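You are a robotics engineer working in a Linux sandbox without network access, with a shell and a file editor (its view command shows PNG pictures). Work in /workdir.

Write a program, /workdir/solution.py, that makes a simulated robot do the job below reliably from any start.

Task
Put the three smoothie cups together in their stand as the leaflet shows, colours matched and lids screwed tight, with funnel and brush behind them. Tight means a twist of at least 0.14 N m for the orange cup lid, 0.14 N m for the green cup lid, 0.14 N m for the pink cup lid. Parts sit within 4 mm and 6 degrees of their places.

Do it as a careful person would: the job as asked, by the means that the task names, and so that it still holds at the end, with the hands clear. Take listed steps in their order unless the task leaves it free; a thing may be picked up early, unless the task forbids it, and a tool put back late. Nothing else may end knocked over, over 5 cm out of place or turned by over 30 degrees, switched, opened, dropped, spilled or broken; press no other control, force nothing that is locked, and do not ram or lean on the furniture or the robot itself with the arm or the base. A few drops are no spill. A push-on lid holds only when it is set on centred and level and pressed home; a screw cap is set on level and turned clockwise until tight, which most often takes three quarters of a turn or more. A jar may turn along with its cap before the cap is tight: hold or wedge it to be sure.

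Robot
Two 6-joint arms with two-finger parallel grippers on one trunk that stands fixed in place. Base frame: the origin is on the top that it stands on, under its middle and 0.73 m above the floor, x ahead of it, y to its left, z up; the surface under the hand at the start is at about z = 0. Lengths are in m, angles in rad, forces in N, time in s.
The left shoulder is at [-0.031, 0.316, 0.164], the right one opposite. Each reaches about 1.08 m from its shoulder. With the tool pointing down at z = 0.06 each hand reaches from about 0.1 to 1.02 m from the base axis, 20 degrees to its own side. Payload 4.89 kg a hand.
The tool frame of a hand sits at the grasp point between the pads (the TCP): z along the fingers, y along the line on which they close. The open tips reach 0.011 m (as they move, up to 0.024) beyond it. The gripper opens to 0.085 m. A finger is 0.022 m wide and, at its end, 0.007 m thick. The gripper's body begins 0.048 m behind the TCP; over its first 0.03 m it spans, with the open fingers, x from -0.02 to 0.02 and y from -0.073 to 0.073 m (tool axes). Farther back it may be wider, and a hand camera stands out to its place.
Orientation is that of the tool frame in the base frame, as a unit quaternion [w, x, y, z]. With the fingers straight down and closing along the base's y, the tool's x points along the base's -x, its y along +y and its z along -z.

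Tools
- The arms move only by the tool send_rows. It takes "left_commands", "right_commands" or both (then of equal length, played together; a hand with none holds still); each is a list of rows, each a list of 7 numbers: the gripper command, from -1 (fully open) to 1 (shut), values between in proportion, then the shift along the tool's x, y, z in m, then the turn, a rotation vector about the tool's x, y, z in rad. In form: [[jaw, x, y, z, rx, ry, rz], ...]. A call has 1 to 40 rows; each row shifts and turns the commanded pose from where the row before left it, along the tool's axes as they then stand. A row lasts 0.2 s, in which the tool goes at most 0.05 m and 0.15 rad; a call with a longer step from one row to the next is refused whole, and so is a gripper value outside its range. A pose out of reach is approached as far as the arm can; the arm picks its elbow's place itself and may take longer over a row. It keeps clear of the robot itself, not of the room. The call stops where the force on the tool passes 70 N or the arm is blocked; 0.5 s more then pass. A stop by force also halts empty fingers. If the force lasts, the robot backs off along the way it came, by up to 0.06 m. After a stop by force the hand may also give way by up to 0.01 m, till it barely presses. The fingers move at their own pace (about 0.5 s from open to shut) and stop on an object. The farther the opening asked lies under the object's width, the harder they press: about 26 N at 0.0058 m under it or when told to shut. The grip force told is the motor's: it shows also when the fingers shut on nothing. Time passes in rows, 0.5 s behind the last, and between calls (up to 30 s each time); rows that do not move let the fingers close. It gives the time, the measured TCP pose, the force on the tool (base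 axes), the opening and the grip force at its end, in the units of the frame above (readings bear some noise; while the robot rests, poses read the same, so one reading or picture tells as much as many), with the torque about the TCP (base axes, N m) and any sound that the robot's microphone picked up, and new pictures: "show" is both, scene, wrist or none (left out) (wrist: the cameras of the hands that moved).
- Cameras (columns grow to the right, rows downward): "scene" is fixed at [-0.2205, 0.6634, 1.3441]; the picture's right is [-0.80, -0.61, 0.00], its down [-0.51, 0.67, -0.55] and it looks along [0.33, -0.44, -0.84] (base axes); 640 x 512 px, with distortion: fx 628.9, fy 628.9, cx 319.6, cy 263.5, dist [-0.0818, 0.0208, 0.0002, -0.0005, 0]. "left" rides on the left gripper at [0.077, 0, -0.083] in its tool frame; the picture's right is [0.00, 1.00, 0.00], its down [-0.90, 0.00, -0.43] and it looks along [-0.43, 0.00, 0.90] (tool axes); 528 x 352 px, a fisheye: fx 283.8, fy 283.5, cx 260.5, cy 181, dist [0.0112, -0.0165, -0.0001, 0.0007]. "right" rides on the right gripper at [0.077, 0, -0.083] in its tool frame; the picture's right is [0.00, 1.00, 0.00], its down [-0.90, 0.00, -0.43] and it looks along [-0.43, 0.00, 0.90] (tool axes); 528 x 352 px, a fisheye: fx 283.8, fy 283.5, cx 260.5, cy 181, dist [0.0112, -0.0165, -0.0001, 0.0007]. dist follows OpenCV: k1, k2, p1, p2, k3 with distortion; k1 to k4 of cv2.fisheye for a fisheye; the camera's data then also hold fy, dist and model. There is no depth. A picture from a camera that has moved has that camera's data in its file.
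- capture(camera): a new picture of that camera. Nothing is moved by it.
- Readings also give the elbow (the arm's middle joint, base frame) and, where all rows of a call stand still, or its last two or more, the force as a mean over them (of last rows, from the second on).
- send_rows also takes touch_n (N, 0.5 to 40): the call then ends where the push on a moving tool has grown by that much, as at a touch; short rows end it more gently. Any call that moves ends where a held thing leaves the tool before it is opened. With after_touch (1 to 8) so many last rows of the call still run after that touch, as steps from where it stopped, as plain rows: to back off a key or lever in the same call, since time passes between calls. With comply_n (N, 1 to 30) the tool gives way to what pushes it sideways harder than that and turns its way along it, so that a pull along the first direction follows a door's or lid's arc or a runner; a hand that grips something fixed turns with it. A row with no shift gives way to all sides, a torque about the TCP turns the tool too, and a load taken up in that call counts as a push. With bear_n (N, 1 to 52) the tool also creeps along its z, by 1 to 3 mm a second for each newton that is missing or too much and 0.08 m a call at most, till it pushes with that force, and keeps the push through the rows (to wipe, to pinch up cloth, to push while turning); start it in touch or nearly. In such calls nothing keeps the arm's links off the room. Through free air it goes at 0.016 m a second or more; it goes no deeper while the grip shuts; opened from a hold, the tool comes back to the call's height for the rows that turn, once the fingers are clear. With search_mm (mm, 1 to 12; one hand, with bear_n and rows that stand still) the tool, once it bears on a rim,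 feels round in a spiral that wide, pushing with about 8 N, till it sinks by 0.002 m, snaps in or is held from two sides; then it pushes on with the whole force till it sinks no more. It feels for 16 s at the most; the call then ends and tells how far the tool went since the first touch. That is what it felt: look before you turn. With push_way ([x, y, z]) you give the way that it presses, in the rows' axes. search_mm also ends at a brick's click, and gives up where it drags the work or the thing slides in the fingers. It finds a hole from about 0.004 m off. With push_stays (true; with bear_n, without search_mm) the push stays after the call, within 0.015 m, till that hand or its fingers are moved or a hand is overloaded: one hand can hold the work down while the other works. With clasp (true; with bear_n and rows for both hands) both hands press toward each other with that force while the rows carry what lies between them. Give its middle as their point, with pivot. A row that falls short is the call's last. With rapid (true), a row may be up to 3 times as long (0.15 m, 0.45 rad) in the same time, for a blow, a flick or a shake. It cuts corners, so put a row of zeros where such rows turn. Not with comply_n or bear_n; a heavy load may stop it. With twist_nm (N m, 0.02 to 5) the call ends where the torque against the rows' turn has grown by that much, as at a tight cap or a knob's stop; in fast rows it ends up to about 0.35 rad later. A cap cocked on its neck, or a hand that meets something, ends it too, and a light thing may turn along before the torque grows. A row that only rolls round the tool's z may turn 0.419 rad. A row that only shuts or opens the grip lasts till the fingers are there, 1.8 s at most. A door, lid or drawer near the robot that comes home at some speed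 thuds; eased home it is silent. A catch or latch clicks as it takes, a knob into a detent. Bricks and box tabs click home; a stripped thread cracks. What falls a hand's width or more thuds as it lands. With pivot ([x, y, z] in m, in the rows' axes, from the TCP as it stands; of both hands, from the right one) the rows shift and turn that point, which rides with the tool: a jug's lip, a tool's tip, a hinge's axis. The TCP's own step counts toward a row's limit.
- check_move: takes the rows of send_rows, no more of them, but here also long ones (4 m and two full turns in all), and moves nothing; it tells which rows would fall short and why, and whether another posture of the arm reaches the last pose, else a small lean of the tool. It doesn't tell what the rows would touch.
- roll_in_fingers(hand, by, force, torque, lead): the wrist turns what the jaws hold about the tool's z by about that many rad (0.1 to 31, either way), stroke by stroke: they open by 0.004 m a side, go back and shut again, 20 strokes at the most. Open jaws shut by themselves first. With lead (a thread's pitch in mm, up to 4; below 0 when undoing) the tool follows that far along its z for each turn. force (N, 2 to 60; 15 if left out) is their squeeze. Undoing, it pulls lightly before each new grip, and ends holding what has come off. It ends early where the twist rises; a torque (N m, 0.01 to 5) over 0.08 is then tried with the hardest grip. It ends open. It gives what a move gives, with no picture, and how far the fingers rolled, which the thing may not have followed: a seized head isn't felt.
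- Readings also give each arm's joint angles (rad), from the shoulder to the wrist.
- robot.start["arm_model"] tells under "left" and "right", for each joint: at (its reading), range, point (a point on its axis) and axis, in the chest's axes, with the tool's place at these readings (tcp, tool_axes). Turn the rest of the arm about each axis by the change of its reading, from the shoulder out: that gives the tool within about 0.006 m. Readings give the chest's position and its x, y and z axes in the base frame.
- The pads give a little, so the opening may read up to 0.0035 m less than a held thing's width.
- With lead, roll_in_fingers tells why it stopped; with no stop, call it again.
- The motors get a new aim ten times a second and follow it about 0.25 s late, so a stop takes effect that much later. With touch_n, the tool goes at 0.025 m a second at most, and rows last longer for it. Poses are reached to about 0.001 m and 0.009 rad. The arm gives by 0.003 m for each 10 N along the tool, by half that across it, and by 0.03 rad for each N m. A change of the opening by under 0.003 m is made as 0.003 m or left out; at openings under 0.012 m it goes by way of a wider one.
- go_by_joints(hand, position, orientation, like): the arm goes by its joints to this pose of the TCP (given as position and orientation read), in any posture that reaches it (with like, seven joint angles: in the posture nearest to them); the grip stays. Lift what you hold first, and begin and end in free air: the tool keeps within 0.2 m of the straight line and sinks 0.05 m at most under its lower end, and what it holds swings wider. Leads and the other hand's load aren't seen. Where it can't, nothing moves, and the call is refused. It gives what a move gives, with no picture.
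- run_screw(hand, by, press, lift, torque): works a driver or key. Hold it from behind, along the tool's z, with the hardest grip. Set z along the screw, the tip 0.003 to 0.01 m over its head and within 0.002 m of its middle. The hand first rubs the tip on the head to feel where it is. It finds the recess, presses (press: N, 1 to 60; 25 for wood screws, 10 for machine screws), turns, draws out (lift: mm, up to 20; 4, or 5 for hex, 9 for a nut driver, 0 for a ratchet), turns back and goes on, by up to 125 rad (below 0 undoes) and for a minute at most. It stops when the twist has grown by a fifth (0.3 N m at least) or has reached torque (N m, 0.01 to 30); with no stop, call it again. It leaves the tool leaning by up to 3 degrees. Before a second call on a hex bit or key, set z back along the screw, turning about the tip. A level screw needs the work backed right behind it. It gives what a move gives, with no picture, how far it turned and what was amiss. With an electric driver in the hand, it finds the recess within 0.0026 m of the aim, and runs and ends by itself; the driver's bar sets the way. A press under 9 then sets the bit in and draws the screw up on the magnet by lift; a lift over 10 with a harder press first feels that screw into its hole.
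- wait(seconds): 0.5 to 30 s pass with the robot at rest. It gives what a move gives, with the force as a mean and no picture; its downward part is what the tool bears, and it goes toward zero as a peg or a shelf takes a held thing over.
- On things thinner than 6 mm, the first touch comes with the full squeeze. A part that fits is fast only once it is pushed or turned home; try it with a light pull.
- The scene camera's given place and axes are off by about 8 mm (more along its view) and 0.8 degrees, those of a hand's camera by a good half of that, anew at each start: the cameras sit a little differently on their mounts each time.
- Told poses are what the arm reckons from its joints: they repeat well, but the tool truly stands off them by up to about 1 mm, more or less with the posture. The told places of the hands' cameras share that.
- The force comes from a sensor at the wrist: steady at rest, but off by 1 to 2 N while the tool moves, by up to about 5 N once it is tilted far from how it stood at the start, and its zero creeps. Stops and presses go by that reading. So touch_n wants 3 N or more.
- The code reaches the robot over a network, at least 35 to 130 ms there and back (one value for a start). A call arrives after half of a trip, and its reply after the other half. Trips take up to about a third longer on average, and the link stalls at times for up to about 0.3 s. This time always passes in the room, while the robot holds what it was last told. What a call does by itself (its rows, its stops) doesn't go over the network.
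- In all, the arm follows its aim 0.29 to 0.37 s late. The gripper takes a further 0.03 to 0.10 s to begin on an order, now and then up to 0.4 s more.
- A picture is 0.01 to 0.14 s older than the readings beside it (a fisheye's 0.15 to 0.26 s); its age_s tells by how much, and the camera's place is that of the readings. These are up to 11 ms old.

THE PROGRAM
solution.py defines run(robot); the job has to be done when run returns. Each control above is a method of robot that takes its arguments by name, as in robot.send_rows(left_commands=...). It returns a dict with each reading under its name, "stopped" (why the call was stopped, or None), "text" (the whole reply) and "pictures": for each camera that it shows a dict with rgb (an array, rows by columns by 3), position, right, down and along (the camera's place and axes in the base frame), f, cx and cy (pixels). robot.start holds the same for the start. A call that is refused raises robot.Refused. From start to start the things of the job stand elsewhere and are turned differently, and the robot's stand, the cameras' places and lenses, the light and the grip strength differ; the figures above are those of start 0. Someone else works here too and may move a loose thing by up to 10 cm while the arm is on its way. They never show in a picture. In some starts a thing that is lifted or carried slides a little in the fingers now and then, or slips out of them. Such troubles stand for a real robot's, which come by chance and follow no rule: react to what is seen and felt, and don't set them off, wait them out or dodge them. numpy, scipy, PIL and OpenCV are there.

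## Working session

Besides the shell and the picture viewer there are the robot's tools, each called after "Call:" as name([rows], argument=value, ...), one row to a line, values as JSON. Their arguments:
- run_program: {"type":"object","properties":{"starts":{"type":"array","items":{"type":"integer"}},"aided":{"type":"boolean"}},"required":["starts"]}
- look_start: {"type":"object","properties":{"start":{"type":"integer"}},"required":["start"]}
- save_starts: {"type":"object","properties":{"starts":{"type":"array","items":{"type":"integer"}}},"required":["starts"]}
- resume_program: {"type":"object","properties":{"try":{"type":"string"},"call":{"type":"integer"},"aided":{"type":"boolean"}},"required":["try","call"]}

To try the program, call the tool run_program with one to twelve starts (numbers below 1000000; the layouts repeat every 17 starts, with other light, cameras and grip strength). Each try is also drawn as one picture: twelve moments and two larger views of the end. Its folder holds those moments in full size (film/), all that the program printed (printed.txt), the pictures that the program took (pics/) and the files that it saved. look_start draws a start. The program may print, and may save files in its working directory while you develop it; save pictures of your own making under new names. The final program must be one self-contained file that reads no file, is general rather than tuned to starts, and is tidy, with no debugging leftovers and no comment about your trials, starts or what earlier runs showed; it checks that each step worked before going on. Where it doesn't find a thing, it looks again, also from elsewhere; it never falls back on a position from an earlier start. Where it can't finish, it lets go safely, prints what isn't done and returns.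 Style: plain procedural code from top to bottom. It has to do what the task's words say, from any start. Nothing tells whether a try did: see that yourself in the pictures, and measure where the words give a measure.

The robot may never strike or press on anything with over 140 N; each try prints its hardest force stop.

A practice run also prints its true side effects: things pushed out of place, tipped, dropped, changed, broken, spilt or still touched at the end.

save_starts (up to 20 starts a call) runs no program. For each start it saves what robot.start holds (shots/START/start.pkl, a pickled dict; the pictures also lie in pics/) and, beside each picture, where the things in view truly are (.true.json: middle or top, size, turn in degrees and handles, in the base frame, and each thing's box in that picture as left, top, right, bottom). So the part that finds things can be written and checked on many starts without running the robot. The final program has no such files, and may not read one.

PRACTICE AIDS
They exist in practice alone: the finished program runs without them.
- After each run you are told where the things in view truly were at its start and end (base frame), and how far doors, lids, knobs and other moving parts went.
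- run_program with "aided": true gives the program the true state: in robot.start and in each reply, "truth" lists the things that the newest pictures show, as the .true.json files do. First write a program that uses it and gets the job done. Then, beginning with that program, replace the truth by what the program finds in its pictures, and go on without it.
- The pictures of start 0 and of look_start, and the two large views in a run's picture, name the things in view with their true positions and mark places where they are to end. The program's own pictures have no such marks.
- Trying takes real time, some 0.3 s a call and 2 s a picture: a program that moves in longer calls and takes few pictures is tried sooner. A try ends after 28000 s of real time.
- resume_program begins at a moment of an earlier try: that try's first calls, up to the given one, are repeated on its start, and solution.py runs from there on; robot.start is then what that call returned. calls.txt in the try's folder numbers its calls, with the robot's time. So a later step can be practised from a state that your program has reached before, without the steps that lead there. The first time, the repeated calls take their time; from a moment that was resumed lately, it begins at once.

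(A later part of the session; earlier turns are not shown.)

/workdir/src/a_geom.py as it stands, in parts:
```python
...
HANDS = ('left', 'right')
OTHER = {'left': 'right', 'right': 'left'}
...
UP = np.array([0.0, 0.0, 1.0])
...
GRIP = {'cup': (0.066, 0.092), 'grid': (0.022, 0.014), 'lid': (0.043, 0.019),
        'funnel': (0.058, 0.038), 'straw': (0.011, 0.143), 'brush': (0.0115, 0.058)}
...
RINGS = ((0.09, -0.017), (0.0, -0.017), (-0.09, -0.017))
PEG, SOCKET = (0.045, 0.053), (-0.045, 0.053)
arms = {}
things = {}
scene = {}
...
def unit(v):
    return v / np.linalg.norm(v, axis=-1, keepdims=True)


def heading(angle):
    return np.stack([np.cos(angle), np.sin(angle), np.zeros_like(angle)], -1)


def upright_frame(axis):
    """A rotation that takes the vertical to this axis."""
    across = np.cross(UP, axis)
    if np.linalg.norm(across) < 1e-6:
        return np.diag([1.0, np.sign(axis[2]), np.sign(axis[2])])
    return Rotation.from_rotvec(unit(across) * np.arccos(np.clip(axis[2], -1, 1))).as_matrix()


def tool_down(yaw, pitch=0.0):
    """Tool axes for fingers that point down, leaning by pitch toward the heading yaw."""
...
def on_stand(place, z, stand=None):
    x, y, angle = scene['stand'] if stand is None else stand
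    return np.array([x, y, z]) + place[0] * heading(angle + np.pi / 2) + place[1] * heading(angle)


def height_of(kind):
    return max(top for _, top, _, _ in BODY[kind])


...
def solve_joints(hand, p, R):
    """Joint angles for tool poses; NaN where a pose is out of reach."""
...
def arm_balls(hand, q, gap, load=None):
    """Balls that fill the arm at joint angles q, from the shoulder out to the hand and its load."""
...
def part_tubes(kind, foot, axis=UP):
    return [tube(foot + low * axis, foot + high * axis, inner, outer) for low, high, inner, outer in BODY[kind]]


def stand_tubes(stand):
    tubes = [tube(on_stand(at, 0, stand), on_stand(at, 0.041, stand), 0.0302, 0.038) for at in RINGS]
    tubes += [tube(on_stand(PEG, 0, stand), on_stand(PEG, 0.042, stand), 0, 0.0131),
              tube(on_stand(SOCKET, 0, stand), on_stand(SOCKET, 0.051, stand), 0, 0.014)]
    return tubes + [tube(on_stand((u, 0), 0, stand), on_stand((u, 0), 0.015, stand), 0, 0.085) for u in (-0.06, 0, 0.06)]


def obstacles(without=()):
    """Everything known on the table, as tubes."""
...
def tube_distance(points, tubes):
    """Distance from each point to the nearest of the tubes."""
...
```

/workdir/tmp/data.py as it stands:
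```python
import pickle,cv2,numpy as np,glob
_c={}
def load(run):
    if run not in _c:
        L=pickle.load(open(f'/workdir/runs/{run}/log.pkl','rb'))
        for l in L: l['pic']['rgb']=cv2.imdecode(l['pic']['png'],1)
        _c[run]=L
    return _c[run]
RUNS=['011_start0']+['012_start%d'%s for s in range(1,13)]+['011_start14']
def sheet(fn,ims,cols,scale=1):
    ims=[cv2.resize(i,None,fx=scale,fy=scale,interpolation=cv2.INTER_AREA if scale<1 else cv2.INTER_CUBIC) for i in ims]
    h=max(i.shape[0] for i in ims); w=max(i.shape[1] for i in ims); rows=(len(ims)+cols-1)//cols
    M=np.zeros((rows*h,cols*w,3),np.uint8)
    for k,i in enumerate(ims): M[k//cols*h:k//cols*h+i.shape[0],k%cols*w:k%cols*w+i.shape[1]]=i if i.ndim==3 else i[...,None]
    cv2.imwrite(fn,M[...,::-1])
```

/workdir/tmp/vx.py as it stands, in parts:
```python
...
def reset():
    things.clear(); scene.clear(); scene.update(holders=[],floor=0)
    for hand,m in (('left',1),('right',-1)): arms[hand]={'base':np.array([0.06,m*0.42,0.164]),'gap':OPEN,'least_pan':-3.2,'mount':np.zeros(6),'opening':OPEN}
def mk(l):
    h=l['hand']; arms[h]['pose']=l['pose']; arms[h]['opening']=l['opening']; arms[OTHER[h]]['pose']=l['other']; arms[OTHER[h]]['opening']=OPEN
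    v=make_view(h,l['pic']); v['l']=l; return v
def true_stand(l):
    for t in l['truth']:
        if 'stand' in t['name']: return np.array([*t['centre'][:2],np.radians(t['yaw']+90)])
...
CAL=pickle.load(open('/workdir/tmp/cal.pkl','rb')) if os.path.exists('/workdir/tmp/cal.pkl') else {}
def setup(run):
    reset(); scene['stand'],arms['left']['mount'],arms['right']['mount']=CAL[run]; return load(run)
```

View /workdir/tmp/a.png

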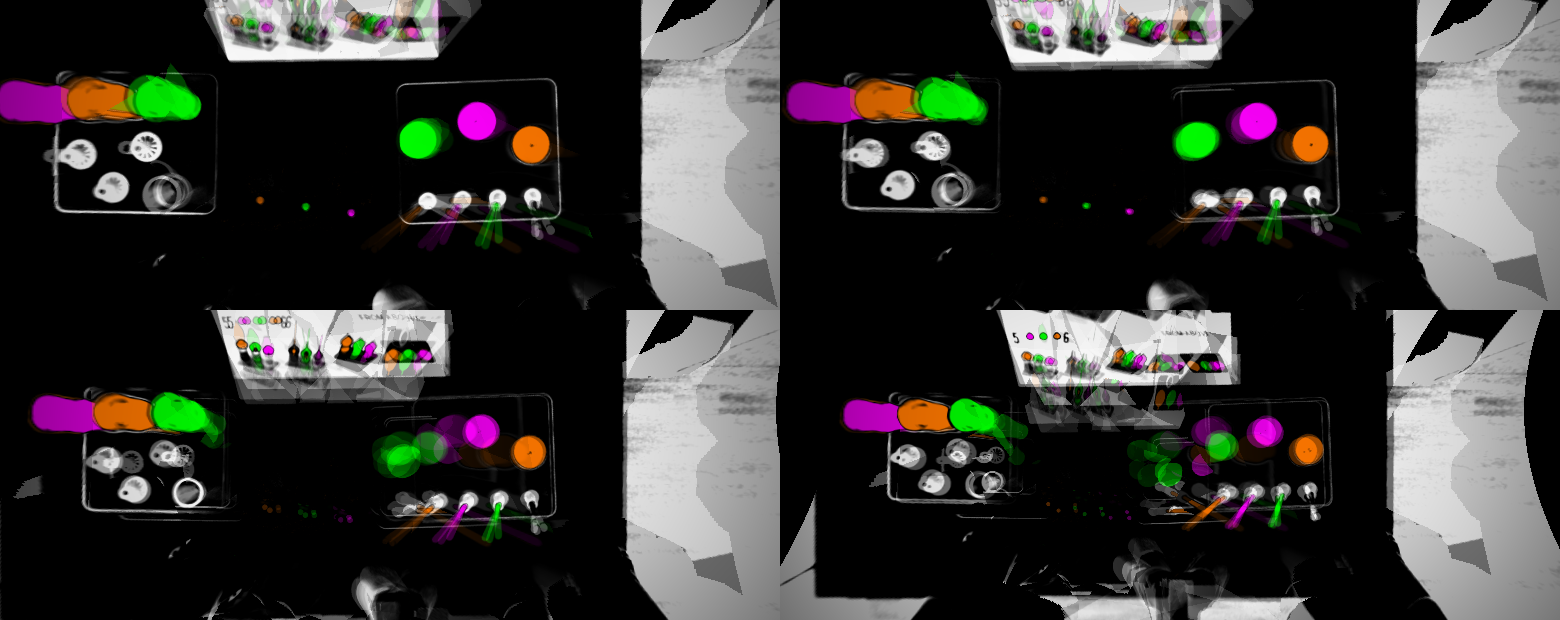

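```bash
cd /workdir; cat > src/d_see.py <<'E'


# ---------------------------------------------------------------- cameras

CAMERA_AT = np.array([0.077, 0, -0.083])
CAMERA_AXES = Rotation.from_euler('zy', [np.pi / 2, -np.arcsin(0.43)]).as_matrix()


def view_from(hand, p, R):
    """The view that a hand's camera has with the tool at this pose, as yet without a picture."""
    other = OTHER[hand]
    balls = (arm_balls(hand, solve_joints(hand, p, R), arms[hand]['opening']),
             arm_balls(other, solve_joints(other, *arms[other]['pose']), arms[other]['opening']))
    return dict(hand=hand, p=p, R=R, balls=[np.concatenate(part) for part in zip(*balls)])


def make_view(hand, picture):
    axes = Rotation.from_matrix(np.column_stack([picture[key] for key in ('right', 'down', 'along')])).as_matrix()
    view = view_from(hand, arms[hand]['pose'][0], axes @ CAMERA_AXES.T)
    view['image'] = cv2.GaussianBlur(picture['rgb'].astype(np.float32), (0, 0), 0.6)
    view['colours'] = colour_shares(view['image'])
    return view


def ramp(x, low, high):
    return np.clip((x - low) / (high - low), 0, 1)


def colour_shares(image):
    """How orange, green, pink and white each pixel is, from 0 to 1."""
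    red, blue = (np.log((image[..., i] + 8) / (image[..., 1] + 8)) for i in (0, 2))
    light = image.mean(-1) / np.median(image)
    return np.stack([ramp(red, 0.33, 0.5) * ramp(blue, 0, -0.2), ramp(red, -0.05, -0.25) * ramp(blue, -0.1, -0.3),
                     ramp(red, 0.25, 0.45) * ramp(blue, 0, 0.15),
                     ramp(np.hypot(red, blue), 0.24, 0.12) * ramp(light, 0.7, 1.1)], -1).astype(np.float32)


def camera_of(view, mount=None):
    """The camera's place and axes; mount is how far it sits off its nominal place on the hand."""
    mount = arms[view['hand']]['mount'] if mount is None else mount
    axes = view['R'] @ CAMERA_AXES
    return view['p'] + view['R'] @ CAMERA_AT + axes @ mount[:3], axes @ Rotation.from_rotvec(mount[3:]).as_matrix()


def project(view, points, mount=None):
    lens = arms[view['hand']]['lens']
    place, axes = camera_of(view, mount)
    ray = (points - place) @ axes
    across = np.hypot(ray[..., 0], ray[..., 1]) + 1e-9
    angle = np.minimum(np.arctan2(across, ray[..., 2]), 1.6)
    bent = angle * np.polyval([*lens['dist'][::-1], 1], angle ** 2)
    return ray[..., :2] * (bent / across)[..., None] * [lens['f'], lens['fy']] + [lens['cx'], lens['cy']]


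def sample(image, pixels, how=cv2.INTER_LINEAR):
    return cv2.remap(image, np.array(pixels, np.float32, ndmin=3), None, how).reshape(pixels.shape[:-1] + image.shape[2:])


def arm_depth(view):
    """For each pixel, how far the camera sees before an arm is in the way."""
    place, axes = camera_of(view)
    lens = arms[view['hand']]['lens']
    depth = np.zeros(lens['rgb'].shape[:2], np.float32)
    cv2.circle(depth, (int(lens['cx']), int(lens['cy'])), int(1.05 * lens['f']), 9.0, -1)
    centres, radii = view['balls']
    distance = np.linalg.norm(centres - place, axis=1)
    for i in np.argsort(-distance):
        if (centres[i] - place) @ axes[:, 2] > 0 and distance[i] > radii[i] + 0.02:
            rim = (radii[i] + 0.002) * heading(np.arange(12) * np.pi / 6) @ upright_frame(unit(centres[i] - place)).T
            cv2.fillConvexPoly(depth, project(view, centres[i] + rim).astype(np.int32), distance[i] - radii[i])
    depth[:4], depth[-4:], depth[:, :4], depth[:, -4:] = 0, 0, 0, 0
    return depth


def in_sight(view, points, pixels):
    """Whether these points are inside the picture and not behind an arm."""
    if 'depth' not in view:
        view['depth'] = arm_depth(view)
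    return sample(view['depth'], pixels, cv2.INTER_NEAREST) > np.linalg.norm(points - camera_of(view)[0], axis=-1)


def hidden(eye, points, tubes):
    """Whether the line of sight from the eye to each point runs through one of the tubes."""
    steps = np.minimum(0.002 * np.cumsum(1.12 ** np.arange(22))[:, None], np.linalg.norm(eye - points, axis=1))
    return (tube_distance(points + steps[..., None] * unit(eye - points), tubes) < -0.0004).any(0)


def visible(view, points, tubes):
    return in_sight(view, points, project(view, points)) & ~hidden(camera_of(view)[0], points, tubes)


# ---------------------------------------------------------------- fitting outlines

# Edges: circles (height, radius, shade) and upright walls (from height, to height, radius).
# The shade is 1 where the inside is lighter than the outside, -1 where it is darker, 0 where that depends.
CIRCLES = {'cup': [(0.115, 0.033, 0), (0.115, 0.03, -1), (0.0915, 0.0255, -1), (0.001, 0.029, 0)],
           'grid': [(0.004, 0.0285, 1), (0.004, 0.0234, -1), (0.032, 0.011, 0), (0.0313, 0.0077, -1)],
           'lid': [(0.0383, 0.0216, 0), (0.0362, 0.0061, -1), (0.0162, 0.037, 0), (0.002, 0.037, 0)],
           'funnel': [(0.054, 0.029, 0), (0.054, 0.026, -1)],
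           'straw': [(0.172, 0.004, -1), (0, 0.0055, 0)],
           'brush': [(0.154, 0.005, 0), (0, 0.0058, 0)],
           'ring': [(0.041, 0.038, 1), (0.041, 0.0302, -1)], 'dot': [(0.0154, 0.0072, 0)],
           'peg': [(0.042, 0.0131, 1)], 'socket': [(0.051, 0.014, 1), (0.051, 0.0064, -1)]}
WALLS = {'cup': [(0.08, 0.112, 0.0325)], 'grid': [(0.008, 0.03, 0.011)],
         'straw': [(0.003, 0.17, 0.0055)], 'brush': [(0.003, 0.085, 0.0059), (0.11, 0.152, 0.005)]}
DOTS = tuple((along, -0.065) for along, _ in RINGS)
ON_STAND = [('ring', at) for at in RINGS] + [('dot', at) for at in DOTS] + [('peg', PEG), ('socket', SOCKET)]


def outline_of(kind, eye):
    """The edges of a part or of the stand that show from this eye, in the thing's own frame.

    Each row holds a point, the edge's direction, the outward direction and the shade.
    """
    rows = []
    for piece, (u, v) in ON_STAND if kind == 'stand' else [(kind, (0, 0))]:
        for z, radius, shade in CIRCLES[piece]:
            out = heading(np.linspace(0, 2 * np.pi, int(16 + 1200 * radius), endpoint=False))
            rows.append(np.column_stack([[v, u, z] + radius * out, np.cross(UP, out), out, np.full(len(out), shade)]))
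    for low, high, radius in WALLS.get(kind, ()):
        z = np.arange(low, high, 0.003)[:, None]
        for side in (-1, 1) if np.hypot(*eye[:2]) > 1.5 * radius else ():
            out = heading(np.arctan2(eye[1], eye[0]) + side * np.arccos(radius / np.hypot(*eye[:2])))
            rows.append(np.hstack([radius * out + z * UP, np.tile([*UP, *out, 0], (len(z), 1))]))
    rows = np.vstack(rows)
    return rows[~hidden(eye, rows[:, :3], stand_tubes((0, 0, 0)) if kind == 'stand' else part_tubes(kind, 0 * UP))]


def drawn_outline(view, kind, origin, frame, tubes):
    """The visible points of a thing at this pose: in its own frame, in pixels, their outward normals and shades."""
    outline = outline_of(kind, (camera_of(view)[0] - origin) @ frame)
    outline = outline[visible(view, origin + outline[:, :3] @ frame.T, tubes)]
    points, tangents, outward = (outline[:, i:i + 3] @ frame.T for i in (0, 3, 6))
    pixels = project(view, origin + points)
    normals = unit(project(view, origin + points + 1e-4 * tangents) - pixels)[:, ::-1] * [1, -1]
    normals *= np.sign(np.sum(normals * (project(view, origin + points + 1e-4 * outward) - pixels), 1))[:, None]
    return outline[:, :3], pixels, normals, outline[:, 9]


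def find_edges(view, kind, origin, frame, span, tubes=()):
    """The outline's points that have an edge within span pixels, those edges' pixels and normals, and the number tried."""
    points, pixels, normals, shades = drawn_outline(view, kind, origin, frame, tubes)
    if not len(points):
        return points, pixels, normals, 0
    offsets = np.arange(-span - 0.75, span + 0.8, 0.25)
    across = pixels[:, None] + offsets[:, None] * normals[:, None]
    profile = sum(sample(view['image'], across + side * normals[:, None, ::-1] * [1, -1], cv2.INTER_CUBIC)
                  for side in (-1, 0, 1)) / 3
    step, offsets = profile[:, :-4] - profile[:, 4:], offsets[3:-3]
    strength = np.linalg.norm(step, axis=2) * (shades[:, None] * step.sum(2) >= 0)
    before, peak, after = strength[:, :-2], strength[:, 1:-1], strength[:, 2:]
    rating = peak * (peak > before) * (peak >= after) * np.exp(-0.5 * (offsets / span) ** 2)
    best = np.arange(len(points)), rating.argmax(1)
    offset = offsets[best[1]] + 0.125 * (before - after)[best] / np.minimum((before - 2 * peak + after)[best], -1e-6)
    found = rating[best] > 4
    return points[found], (pixels + offset[:, None] * normals)[found], normals[found], len(points)


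def misses(view, edges, origin, frame, mount=None):
    """How many pixels each edge lies off the outline at this pose."""
    points, pixels, normals, _ = edges
    return np.sum((project(view, origin + points @ frame.T, mount) - pixels) * normals, 1)


def robust_fit(errors, start, spread, span):
    """The values near start, within about their spread, that make most of the pixel errors small."""
    free = np.diag(spread)[:, spread > 0]

    def cost(x):
        e = errors(free @ x) / max(0.4, 0.25 * span)
        return np.concatenate([np.sign(e) * np.sqrt(np.log1p(e ** 2)), 2 * x])

    return free @ least_squares(cost, start[spread > 0] / spread[spread > 0], max_nfev=12, xtol=1e-3).x


def edge_support(view, kind, origins, frames, tubes):
    """For each of many poses near the first, the summed clearness of the edges along the outline, and its length."""
    points, _, normals, shades = drawn_outline(view, kind, origins[0], frames[0], tubes)
    if not len(points):
        return np.zeros((2, len(origins)))
    points = origins[:, None] + points @ np.swapaxes(frames, 1, 2)
    pixels = project(view, points)
    step = sample(view['image'], pixels - 1.3 * normals) - sample(view['image'], pixels + 1.3 * normals)
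    strength = np.linalg.norm(step, axis=2) * (shades * step.sum(2) >= 0)
    seen = in_sight(view, points, pixels)
    return np.array([np.sum(seen * strength / (strength + 20), 1), seen.sum(1)])


def fit_pose(views, kind, origin, frame, reach, tubes=(), axes=np.eye(3)):
    """Fits a thing to its edges in the views. Returns its origin, its frame and the share of its outline that was found.

    The reach is how far it may have shifted along these axes and turned about them.
    """
    reach = np.array(reach, float)
    pivot = (GRIP[kind][1] + 0.01) * UP if kind in GRIP else np.zeros(3)

    def pose(x):
        turned = Rotation.from_rotvec(x[..., 3:] @ axes.T).as_matrix() @ frame
        return origin + x[..., :3] @ axes.T + (frame - turned) @ pivot, turned

    def refine(x):
        def errors(x):
            return np.concatenate([misses(view, e, *pose(x)) for view, e in zip(views, edges)])

        for span in (3, 2, 1.5):
            edges = [find_edges(view, kind, *pose(x), span, tubes) for view in views]
            x = robust_fit(errors, x, reach, span)
        return x, np.sum(np.abs(errors(x)) < 0.9) / max(sum(e[3] for e in edges), 20)

    step = 0.007 * min(np.linalg.norm(camera_of(view)[0] - origin - frame @ pivot) for view in views)
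    counts = (reach / (step * np.repeat([1, 20], 3))).astype(int)
    while np.prod(2 * counts + 1) > 9000:
        counts[counts.argmax()] -= 1
    trials = np.stack(np.meshgrid(*[np.arange(-n, n + 1) * r / max(n, 1) for n, r in zip(counts, reach)]), -1).reshape(-1, 6)
    trials = np.vstack([np.zeros(6), trials])
    support, length = sum(edge_support(view, kind, *pose(trials), tubes) for view in views)
    near, far = refine(trials[0]), refine(trials[np.argmax(support / (length + 0.2 * length[0] + 1))])
    x, share = far if far[1] > near[1] + 0.05 else near
    return (*pose(x), share)


# ---------------------------------------------------------------- the stand

CELL = 0.002


def table_cells(x_range=(0, 0.62), y_range=(-0.76, 0.8)):
    return np.stack(np.meshgrid(np.arange(*x_range, CELL), np.arange(*y_range, CELL), [0.0], indexing='ij'), -1)[:, :, 0]


def stand_pose(stand):
    return np.array([stand[0], stand[1], 0]), Rotation.from_euler('z', stand[2]).as_matrix()


def shifted(layer, shift):
    """The map whose cells hold what the layer has that far (x, y) from them."""
    return cv2.warpAffine(layer, np.array([[1, 0, -shift[1] / CELL], [0, 1, -shift[0] / CELL]]), layer.shape[::-1])


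def rim_map(view, cells, piece):
    """For each cell, how clearly the picture shows the rim of a ring or of the socket above it."""
    points = cells + CIRCLES[piece][0][0] * UP
    pixels = project(view, points)
    light = np.log(sample(view['image'], pixels).sum(-1) + 30)
    slope = np.stack(np.gradient(light), -1) * cv2.erode(in_sight(view, points, pixels).astype(np.uint8), None)[..., None]
    slope /= np.linalg.norm(slope, axis=-1, keepdims=True) + 0.03
    offsets = np.stack(np.mgrid[-22:23, -22:23], -1) * CELL
    distance = np.linalg.norm(offsets, axis=-1) + 1e-9
    score = 0
    for _, radius, shade in CIRCLES[piece]:
        weight = np.exp(-0.5 * ((distance - radius) / 0.0015) ** 2)
        kernel = -shade * offsets * (weight / weight.sum() / distance)[..., None]
        score = score + sum(cv2.filter2D(slope[..., i], -1, kernel[..., i]) for i in range(2)) / 2
    return cv2.dilate(score, None)


def spot_stand(view):
    """How clearly one picture shows the empty stand, and where (x, y, angle)."""
    cells = table_cells((0.05, 0.6), (-0.5, 0.6))
    layers = [rim_map(view, cells, 'ring')] * 3 + [cv2.dilate(rim_map(view, cells, 'socket'), None)]
    best = 0, None
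    for angle in np.arange(120) * np.pi / 60:
        score = sum(shifted(layer, on_stand(at, 0, (0, 0, angle))) for layer, at in zip(layers, (*RINGS, SOCKET))) / 4
        score = cv2.GaussianBlur(score, (0, 0), 1)
        if score.max() > best[0]:
            best = score.max(), np.array([*cells.reshape(-1, 3)[score.argmax(), :2], angle])
    return best


def calibrate(views):
    """Finds the stand and how each camera sits on its hand. Returns the share of the stand's outline that fits."""
    for view in views:
        if 'stand' not in view:
            view['stand'] = spot_stand(view)
    views = sorted((view for view in views if view['stand'][0] > 0.38), key=lambda view: -view['stand'][0])
    if not views:
        return 0
    first = views[0]['stand'][1]
    views = [view for view in views if np.linalg.norm(view['stand'][1][:2] - first[:2]) < 0.05]
    spread = np.array([0.1, 0.1, 0.4] + [0.012, 0.012, 0.012, 0.02, 0.02, 0.02] * 2)

    def errors(x):
        mounts = dict(zip(HANDS, (x[3:9], x[9:])))
        return np.concatenate([misses(view, e, *stand_pose(first + x[:3]), mounts[view['hand']])
                               for view, e in zip(views, edges)])

    edges, x = [], np.zeros(15)
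    for view in views:
        points, pixels, normals, _ = drawn_outline(view, 'stand', *stand_pose(view['stand'][1]), ())
        edges.append((points, pixels, normals, len(points)))
    for span in (20, 4, 2.5, 1.5, 1.5):
        x = robust_fit(errors, x, spread, span)
        arms['left']['mount'], arms['right']['mount'] = x[3:9], x[9:]
        edges = [find_edges(view, 'stand', *stand_pose(first + x[:3]), min(span, 4)) for view in views]
    for view in views:
        del view['depth']
    scene['stand'] = first + x[:3]
    return np.sum(np.abs(errors(x)) < 0.7) / sum(e[3] for e in edges)
E
cat > src/e_parts.py <<'E'
E
python - <<'E'
s=open('/workdir/tmp/vx.py').read()
s=s.replace("v=make_view(h,l['pic']); v['l']=l; return v","arms[h]['lens']=l['pic']; v=make_view(h,l['pic']); v['l']=l; v['rgb']=l['pic']['rgb']; return v")
open('/workdir/tmp/vx.py','w').write(s)
E
cat > tmp/t_cal.py <<'E'
import sys; sys.path.insert(0,'tmp')
from vx import *
for run in RUNS:
    reset(); L=load(run); t0=time.time()
    V=[mk(l) for l in L if l['tag'] in('survey','calib')]; T=true_stand(L[7])
    q0=calibrate(V[:6]); q=calibrate(V); e=scene['stand']-T
    print(run,'fit %.2f %.2f err mm'%(q0,q),(e[:2]*1000).round(1),arms['left']['mount'],arms['right']['mount'],'%.1fs'%(time.time()-t0))
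    CAL[run]=(scene['stand'],arms['left']['mount'],arms['right']['mount'])
pickle.dump(CAL,open('tmp/cal.pkl','wb'))
E
cat > tmp/t_hand.py <<'E'
import sys; sys.path.insert(0,'tmp')
from vx import *
R={}
for run in RUNS[int(sys.argv[1])::2]:
    L=setup(run)
    for i,l in enumerate(L[:-1]):
        tag,_,n=l['tag'].partition(' ')
        if tag!='above' or not L[i-1]['tag'].startswith('grip'): continue
        g=mk(L[i-1]); v=mk(l); t0=l['things'][n]; t1=L[i+1]['things'][n]; kind=t0['kind']; h=height_of(kind)
        scene['holders']=[x['foot'] for x in L[12]['things'].values() if x['kind'] in('straw','brush')]
        things.clear(); things.update(l['things'])
        f,F,q0=fit_pose([g],kind,t0['foot']+[0.001,-0.001,0],np.eye(3),[.004,.004,0,0,0,0],obstacles([n]))
        hold=(g['R'].T@(f-g['p']),g['R'].T@F); tt=time.time()
        f1,F1,q=fit_pose([v],kind,v['p']+v['R']@hold[0],v['R']@hold[1],[0.014,0.0007,0.014,0,0.16,0],(),v['R'])
        tt=time.time()-tt
        tilt=np.degrees(Rotation.from_matrix(hold[1]@(v['R'].T@F1).T).as_rotvec()[1])
        c0=v['p']+v['R']@(hold[0]+hold[1][:,2]*h/2); c1=f1+F1[:,2]*h/2; c=t1['centre']
        H=tool_down(np.arctan2(-v['R'][1,0],-v['R'][0,0])).T
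        e0,e1=H@(c0-c)*1000,H@(c1-c)*1000; slid=np.linalg.norm(e0)>2.2 or t1['tilt']>1
        R.setdefault(kind,[]).append((slid,q0,q,*e0,*e1,tilt,*(H@(f1-(v['p']+v['R']@hold[0]))*1000),tt))
        if slid or np.linalg.norm(e1)>2.5 or abs(tilt)>2: print(run,i,n,'q %.2f %.2f'%(q0,q),'kept',e0.round(1),'free',e1.round(1),'tilt %.1f true %d'%(tilt,t1['tilt']))
pickle.dump(R,open('tmp/hand%s.pkl'%sys.argv[1],'wb'))
E
cat > tmp/t_hand2.py <<'E'
import pickle,numpy as np
np.set_printoptions(precision=2,suppress=True,linewidth=190)
A,B=[pickle.load(open('tmp/hand%d.pkl'%i,'rb')) for i in (0,1)]
for k in A:
    x=np.array(A[k]+B[k]); x=x[x[:,0]==0]
    print(k,len(x),'q grip',np.percentile(x[:,1],[0,50]),'q above',np.percentile(x[:,2],[0,10,50]),'t',x[:,-1].mean().round(2))
    print('   kept',x[:,3:6].mean(0),x[:,3:6].std(0),'free',x[:,6:9].mean(0),x[:,6:9].std(0),'tilt',x[:,9].mean().round(2),x[:,9].std().round(2),'foot diff',x[:,10:13].mean(0),x[:,10:13].std(0))
E
export OMP_NUM_THREADS=1; python tmp/t_cal.py; python tmp/t_hand.py 0 & python tmp/t_hand.py 1; wait; python tmp/t_hand2.py
```

```text
011_start0 fit 0.94 0.90 err mm [0.1 0.3] [ 0.003  -0.001  -0.0008 -0.0049  0.0012 -0.0031] [-0.0045 -0.002   0.0025 -0.0053  0.0037  0.0025] 4.5s
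012_start1 fit 0.94 0.87 err mm [-0.  -0.1] [-0.0011  0.0014 -0.0067 -0.      0.008  -0.0019] [ 0.0012  0.0058 -0.009  -0.0056  0.0044 -0.0004] 4.5s
012_start2 fit 0.92 0.90 err mm [ 0.1 -0.1] [-0.002  -0.     -0.0063  0.0013 -0.0012 -0.0045] [-0.0008 -0.0037 -0.0039 -0.0054  0.0043  0.0044] 4.4s
012_start3 fit 0.90 0.87 err mm [0.  0.4] [ 0.0039 -0.0012 -0.0052  0.0036  0.      0.0015] [-0.0001 -0.0002 -0.0014 -0.0001 -0.0009 -0.0005] 4.4s
012_start4 fit 0.92 0.87 err mm [-0.   0.2] [-0.0009 -0.004  -0.0001 -0.0022  0.0055  0.0071] [-0.0006 -0.0005 -0.007   0.0044  0.0123  0.0034] 4.3s
012_start5 fit 0.90 0.88 err mm [-0.1 -0.3] [ 0.0008  0.0018  0.007  -0.0068 -0.009  -0.0011] [ 0.0002 -0.0032 -0.0058  0.0032 -0.0006  0.0039] 4.1s
012_start6 fit 0.96 0.88 err mm [0.1 0.2] [-0.0047 -0.0003 -0.0082  0.0016  0.0051  0.0029] [-0.0003  0.0017  0.0073  0.0013  0.0057  0.0042] 4.3s
012_start7 fit 0.92 0.80 err mm [0.2 0. ] [-0.0031  0.0042  0.0046 -0.0165  0.0046 -0.0025] [-0.0035 -0.0005  0.0021  0.006   0.0071 -0.0036] 4.4s
012_start8 fit 0.96 0.88 err mm [-0.7 -0.3] [ 0.0002 -0.0033  0.011   0.      0.0063 -0.0046] [-0.0054  0.0022  0.0032 -0.0104  0.0079  0.0102] 4.4s
012_start9 fit 0.93 0.89 err mm [-0.6 -0.4] [-0.0012  0.0039 -0.0044 -0.0064 -0.0106  0.0007] [ 0.0003  0.0033 -0.0086  0.0013  0.0065  0.0064] 4.4s
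012_start10 fit 0.93 0.89 err mm [-0.2 -0.3] [ 0.0033  0.0014 -0.0007 -0.0035  0.0013 -0.0027] [ 0.0016  0.0025 -0.0016 -0.0004 -0.0025 -0.0019] 4.4s
012_start11 fit 0.94 0.89 err mm [ 0.2 -0.8] [0.0005 0.0016 0.0029 0.008  0.0023 0.0035] [-0.0013 -0.003   0.0052 -0.0092 -0.0019 -0.0114] 4.4s
012_start12 fit 0.92 0.87 err mm [0.1 0.1] [ 0.0023 -0.0007  0.0057 -0.0009  0.0007  0.0023] [ 0.0006  0.0024 -0.0036 -0.0168 -0.0079  0.0046] 4.5s
011_start14 fit 0.92 0.88 err mm [0.9 0.2] [-0.0024  0.0033 -0.0064 -0.0029 -0.005   0.0011] [ 0.0012 -0.0012  0.0065 -0.0097  0.0057  0.0094] 4.4s
011_start0 18 brush q 0.54 0.75 kept [-1.2 -0.5  0.9] free [ 0.8 -0.6 -4.2] tilt -0.1 true 1
011_start0 72 orange straw q 0.86 0.77 kept [-0.4  0.6  1.1] free [-1.3  0.7  3.4] tilt -0.5 true 0
011_start0 76 green straw q 0.79 0.84 kept [-2.1  1.   0.3] free [ 0.8  0.9 -2. ] tilt -0.2 true 0
011_start0 80 pink straw q 0.89 0.86 kept [-0.6  1.2 -0.2] free [ 4.4  0.6 -7.7] tilt 1.4 true 0
012_start2 75 orange straw q 0.86 0.90 kept [-0.2 -0.3 -0.4] free [ 3.4 -0.5 -6.2] tilt 0.9 true 0
012_start2 79 green straw q 0.76 0.93 kept [ 0.4 -0.1 -0.6] free [  3.7  -0.2 -10.6] tilt 0.8 true 0
012_start2 83 pink straw q 0.86 0.85 kept [0.7 0.1 0.3] free [ 3.3 -0.1 -4.9] tilt 0.9 true 1
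012_start4 14 funnel q 0.84 0.82 kept [ -0.1  -0.9 -11.9] free [-0.6 -0.8  0.3] tilt 0.8 true 1
012_start4 18 brush q 0.55 0.84 kept [ 2.8 -0.5 -0.1] free [ 3.8 -0.5 -2.2] tilt -0.1 true 0
012_start4 70 orange straw q 0.88 0.89 kept [ 0.5  0.  -1.4] free [ 4.2  0.4 -5. ] tilt 1.0 true 0
012_start4 74 green straw q 0.89 0.98 kept [1.4 0.2 0.5] free [ 4.3  0.3 -5.6] tilt 1.2 true 0
012_start4 78 pink straw q 0.89 0.90 kept [ 1.2 -0.9 -0.1] free [ 4.2 -0.7 -6.4] tilt 1.5 true 0
012_start6 14 funnel q 0.72 0.66 kept [-1.3  0.5 -2.8] free [ 0.4  0.7 -1.1] tilt 4.9 true 6
012_start6 18 brush q 0.43 0.65 kept [ 1.4 -1.7 -0.5] free [ 1.  -1.  -2.2] tilt -0.2 true 0
012_start6 38 grid 2 q 0.81 0.77 kept [0.6 0.6 2.3] free [ 1.2  0.5 -2.2] tilt 3.7 true 0
012_start6 42 grid 3 q 0.86 0.75 kept [ 0.2  0.6 -0.4] free [ 1.1  0.6 -1.9] tilt 2.1 true 0
012_start6 54 green lid q 0.83 0.69 kept [-0.4 -0.6 -2.7] free [-1.2 -0.7  0.4] tilt -0.5 true 0
012_start6 62 pink lid q 0.79 0.66 kept [-0.9 -0.5 -3.3] free [-0.5 -0.4  0.2] tilt -0.2 true 0
012_start6 70 orange straw q 0.88 0.90 kept [-1.5 -0.1  0.1] free [ 3.4 -0.1 -6.4] tilt 1.4 true 0
012_start6 74 green straw q 0.81 0.91 kept [-1.6 -0.5 -0.6] free [ 0.9 -0.6 -4.2] tilt 0.8 true 1
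012_start6 78 pink straw q 0.82 0.95 kept [ 0.2 -0.8 -1.5] free [ 2.3 -0.9 -4.3] tilt 1.2 true 0
012_start8 79 pink straw q 0.85 0.83 kept [ 0.4 -0.1 -0.1] free [ 1.8 -0.1 -3. ] tilt 0.1 true 0
012_start10 92 orange straw q 0.93 0.87 kept [-0.4  0.9  0.3] free [ 2.1  0.9 -3.8] tilt 0.7 true 0
012_start10 96 green straw q 0.87 0.91 kept [-2.   0.8  0.2] free [ 1.2  0.8 -2.8] tilt -0.1 true 0
012_start10 100 pink straw q 0.88 0.81 kept [-0.   0.1  0.1] free [ 1.3  0.  -2.9] tilt -0.0 true 0
012_start12 74 green straw q 0.82 0.92 kept [0.  0.5 0.1] free [ 1.3  0.5 -2.8] tilt 0.0 true 0
012_start12 78 pink straw q 0.91 0.95 kept [-0.3  0.8 -0.2] free [ 1.8  0.7 -4.7] tilt 0.5 true 0
012_start1 38 grid 2 q 0.85 0.62 kept [0.2 0.1 0.3] free [ 3.2  0.2 -0.6] tilt 2.7 true 0
012_start1 71 orange straw q 0.90 0.93 kept [-0.6 -0.1  0.1] free [ 3.7 -0.3 -8.1] tilt 1.1 true 0
012_start1 75 green straw q 0.77 0.82 kept [-0.5  0.4  0.5] free [  5.2   0.1 -10.5] tilt 1.8 true 0
012_start1 79 pink straw q 0.90 0.86 kept [-0.5 -0.2  0.4] free [ 3.9 -0.3 -8.2] tilt 1.3 true 0
012_start3 18 brush q 0.89 0.89 kept [0.4 0.1 0.4] free [-2.5  0.1  0.5] tilt 2.0 true 1
012_start3 30 orange cup q 0.66 0.65 kept [0.4 0.5 0.1] free [ 1.8  0.4 -2. ] tilt 0.7 true 1
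012_start3 34 grid 1 q 0.74 0.81 kept [-0.3  0.2  8.2] free [ 0.4  0.2 -0.1] tilt 0.2 true 0
012_start3 71 orange straw q 0.89 0.92 kept [-1.7 -0.2  0. ] free [ 1.7 -0.3 -4.3] tilt 0.7 true 0
012_start3 75 green straw q 0.78 0.84 kept [ 0.3 -0.3 -0.1] free [ 1.3 -0.3 -2.5] tilt 0.0 true 0
012_start3 79 pink straw q 0.90 0.79 kept [-1.6 -0.   0. ] free [ 2.5 -0.1 -7. ] tilt 0.6 true 0
012_start5 71 orange straw q 0.84 0.94 kept [-2.8  0.3  0.5] free [-1.   0.1 -0.7] tilt -0.5 true 0
012_start5 75 green straw q 0.77 0.92 kept [-1.2  0.2 -1.9] free [ 1.8 -0.3 -4.7] tilt 0.5 true 0
012_start5 79 pink straw q 0.87 0.87 kept [ 0.2  0.6 -0.1] free [ 2.   0.6 -3.9] tilt 0.4 true 0
012_start7 71 orange straw q 0.89 0.91 kept [-0.4 -0.7 -0.3] free [-2.8 -0.7 -7.7] tilt 5.7 true 0
012_start7 75 green straw q 0.81 0.94 kept [-0.6 -0.3  0.6] free [ 1.3 -0.6 -2.1] tilt 0.4 true 0
012_start7 79 pink straw q 0.86 0.96 kept [-1.1 -0.3 -0.3] free [ 2.5 -0.5 -6.5] tilt 1.1 true 0
012_start9 39 grid 2 q 0.90 0.71 kept [ 0.3 -0.2  0.3] free [ 0.1 -0.3 -0.1] tilt 1.6 true 2
012_start9 80 pink straw q 0.87 0.96 kept [-1.7  0.6  0.3] free [ 4.1  0.3 -7.7] tilt 1.2 true 0
012_start11 18 brush q 0.45 0.71 kept [ 2.7 -2.3  0.7] free [ 5.8 -1.5 -8.6] tilt 2.2 true 0
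012_start11 78 green straw q 0.79 0.94 kept [-0.8  0.   0.6] free [ 2.8 -0.2 -4.3] tilt 0.8 true 0
012_start11 82 pink straw q 0.81 0.96 kept [-0.  -0.7  0.6] free [ 3.4 -0.8 -4.8] tilt 0.8 true 0
011_start14 18 brush q 0.34 0.35 kept [-0.2 -3.2  0.4] free [ 2.1 -2.6 -0.1] tilt 2.5 true 0
011_start14 85 green straw q 0.83 0.88 kept [-1.4  0.7 -0.3] free [ 0.3  0.6 -3.4] tilt 0.1 true 0
011_start14 89 pink straw q 0.92 0.84 kept [-1.7 -0.   0.1] free [ 0.6  0.  -3.3] tilt 0.7 true 0
funnel 12 q grip [0.52 0.82] q above [0.47 0.61 0.82] t 0.14
   kept [-0.4   0.05  0.14] [0.44 0.35 0.21] free [-0.15  0.08 -0.34] [0.34 0.3  0.26] tilt -0.12 0.59 foot diff [ 0.3   0.03 -0.47] [0.46 0.11 0.21]
brush 10 q grip [0.4  0.88] q above [0.71 0.75 0.91] t 0.07
   kept [-0.23  0.07  0.18] [0.59 0.54 0.45] free [-0.23  0.1  -0.41] [0.97 0.59 1.4 ] tilt 0.16 0.7 foot diff [-0.22  0.03 -0.6 ] [2.04 0.13 1.65]
cup 42 q grip [0.45 0.76] q above [0.5  0.55 0.65] t 0.22
   kept [-0.65  0.26  0.25] [0.55 0.53 0.4 ] free [-0.05  0.06 -0.29] [0.52 0.5  0.44] tilt -0.16 0.24 foot diff [ 0.76 -0.2  -0.53] [0.33 0.15 0.54]
grid 39 q grip [0.74 0.84] q above [0.62 0.67 0.76] t 0.15
   kept [-0.16  0.07  0.13] [0.44 0.39 0.34] free [ 0.29  0.05 -0.48] [0.76 0.38 0.53] tilt 0.77 0.68 foot diff [ 0.23 -0.03 -0.61] [0.39 0.07 0.5 ]
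lid 40 q grip [0.63 0.81] q above [0.55 0.63 0.75] t 0.17
   kept [-0.04  0.14  0.02] [0.61 0.51 0.46] free [-0.04  0.18  0.04] [0.61 0.55 0.53] tilt -0.29 0.42 foot diff [0.1  0.04 0.02] [0.35 0.09 0.35]
straw 39 q grip [0.76 0.87] q above [0.77 0.82 0.9 ] t 0.16
   kept [-0.58  0.09 -0.01] [0.85 0.51 0.49] free [ 1.93 -0.01 -4.33] [1.78 0.5  2.91] tilt 0.68 1.03 foot diff [ 1.49 -0.1  -4.35] [2.19 0.16 2.86]
```

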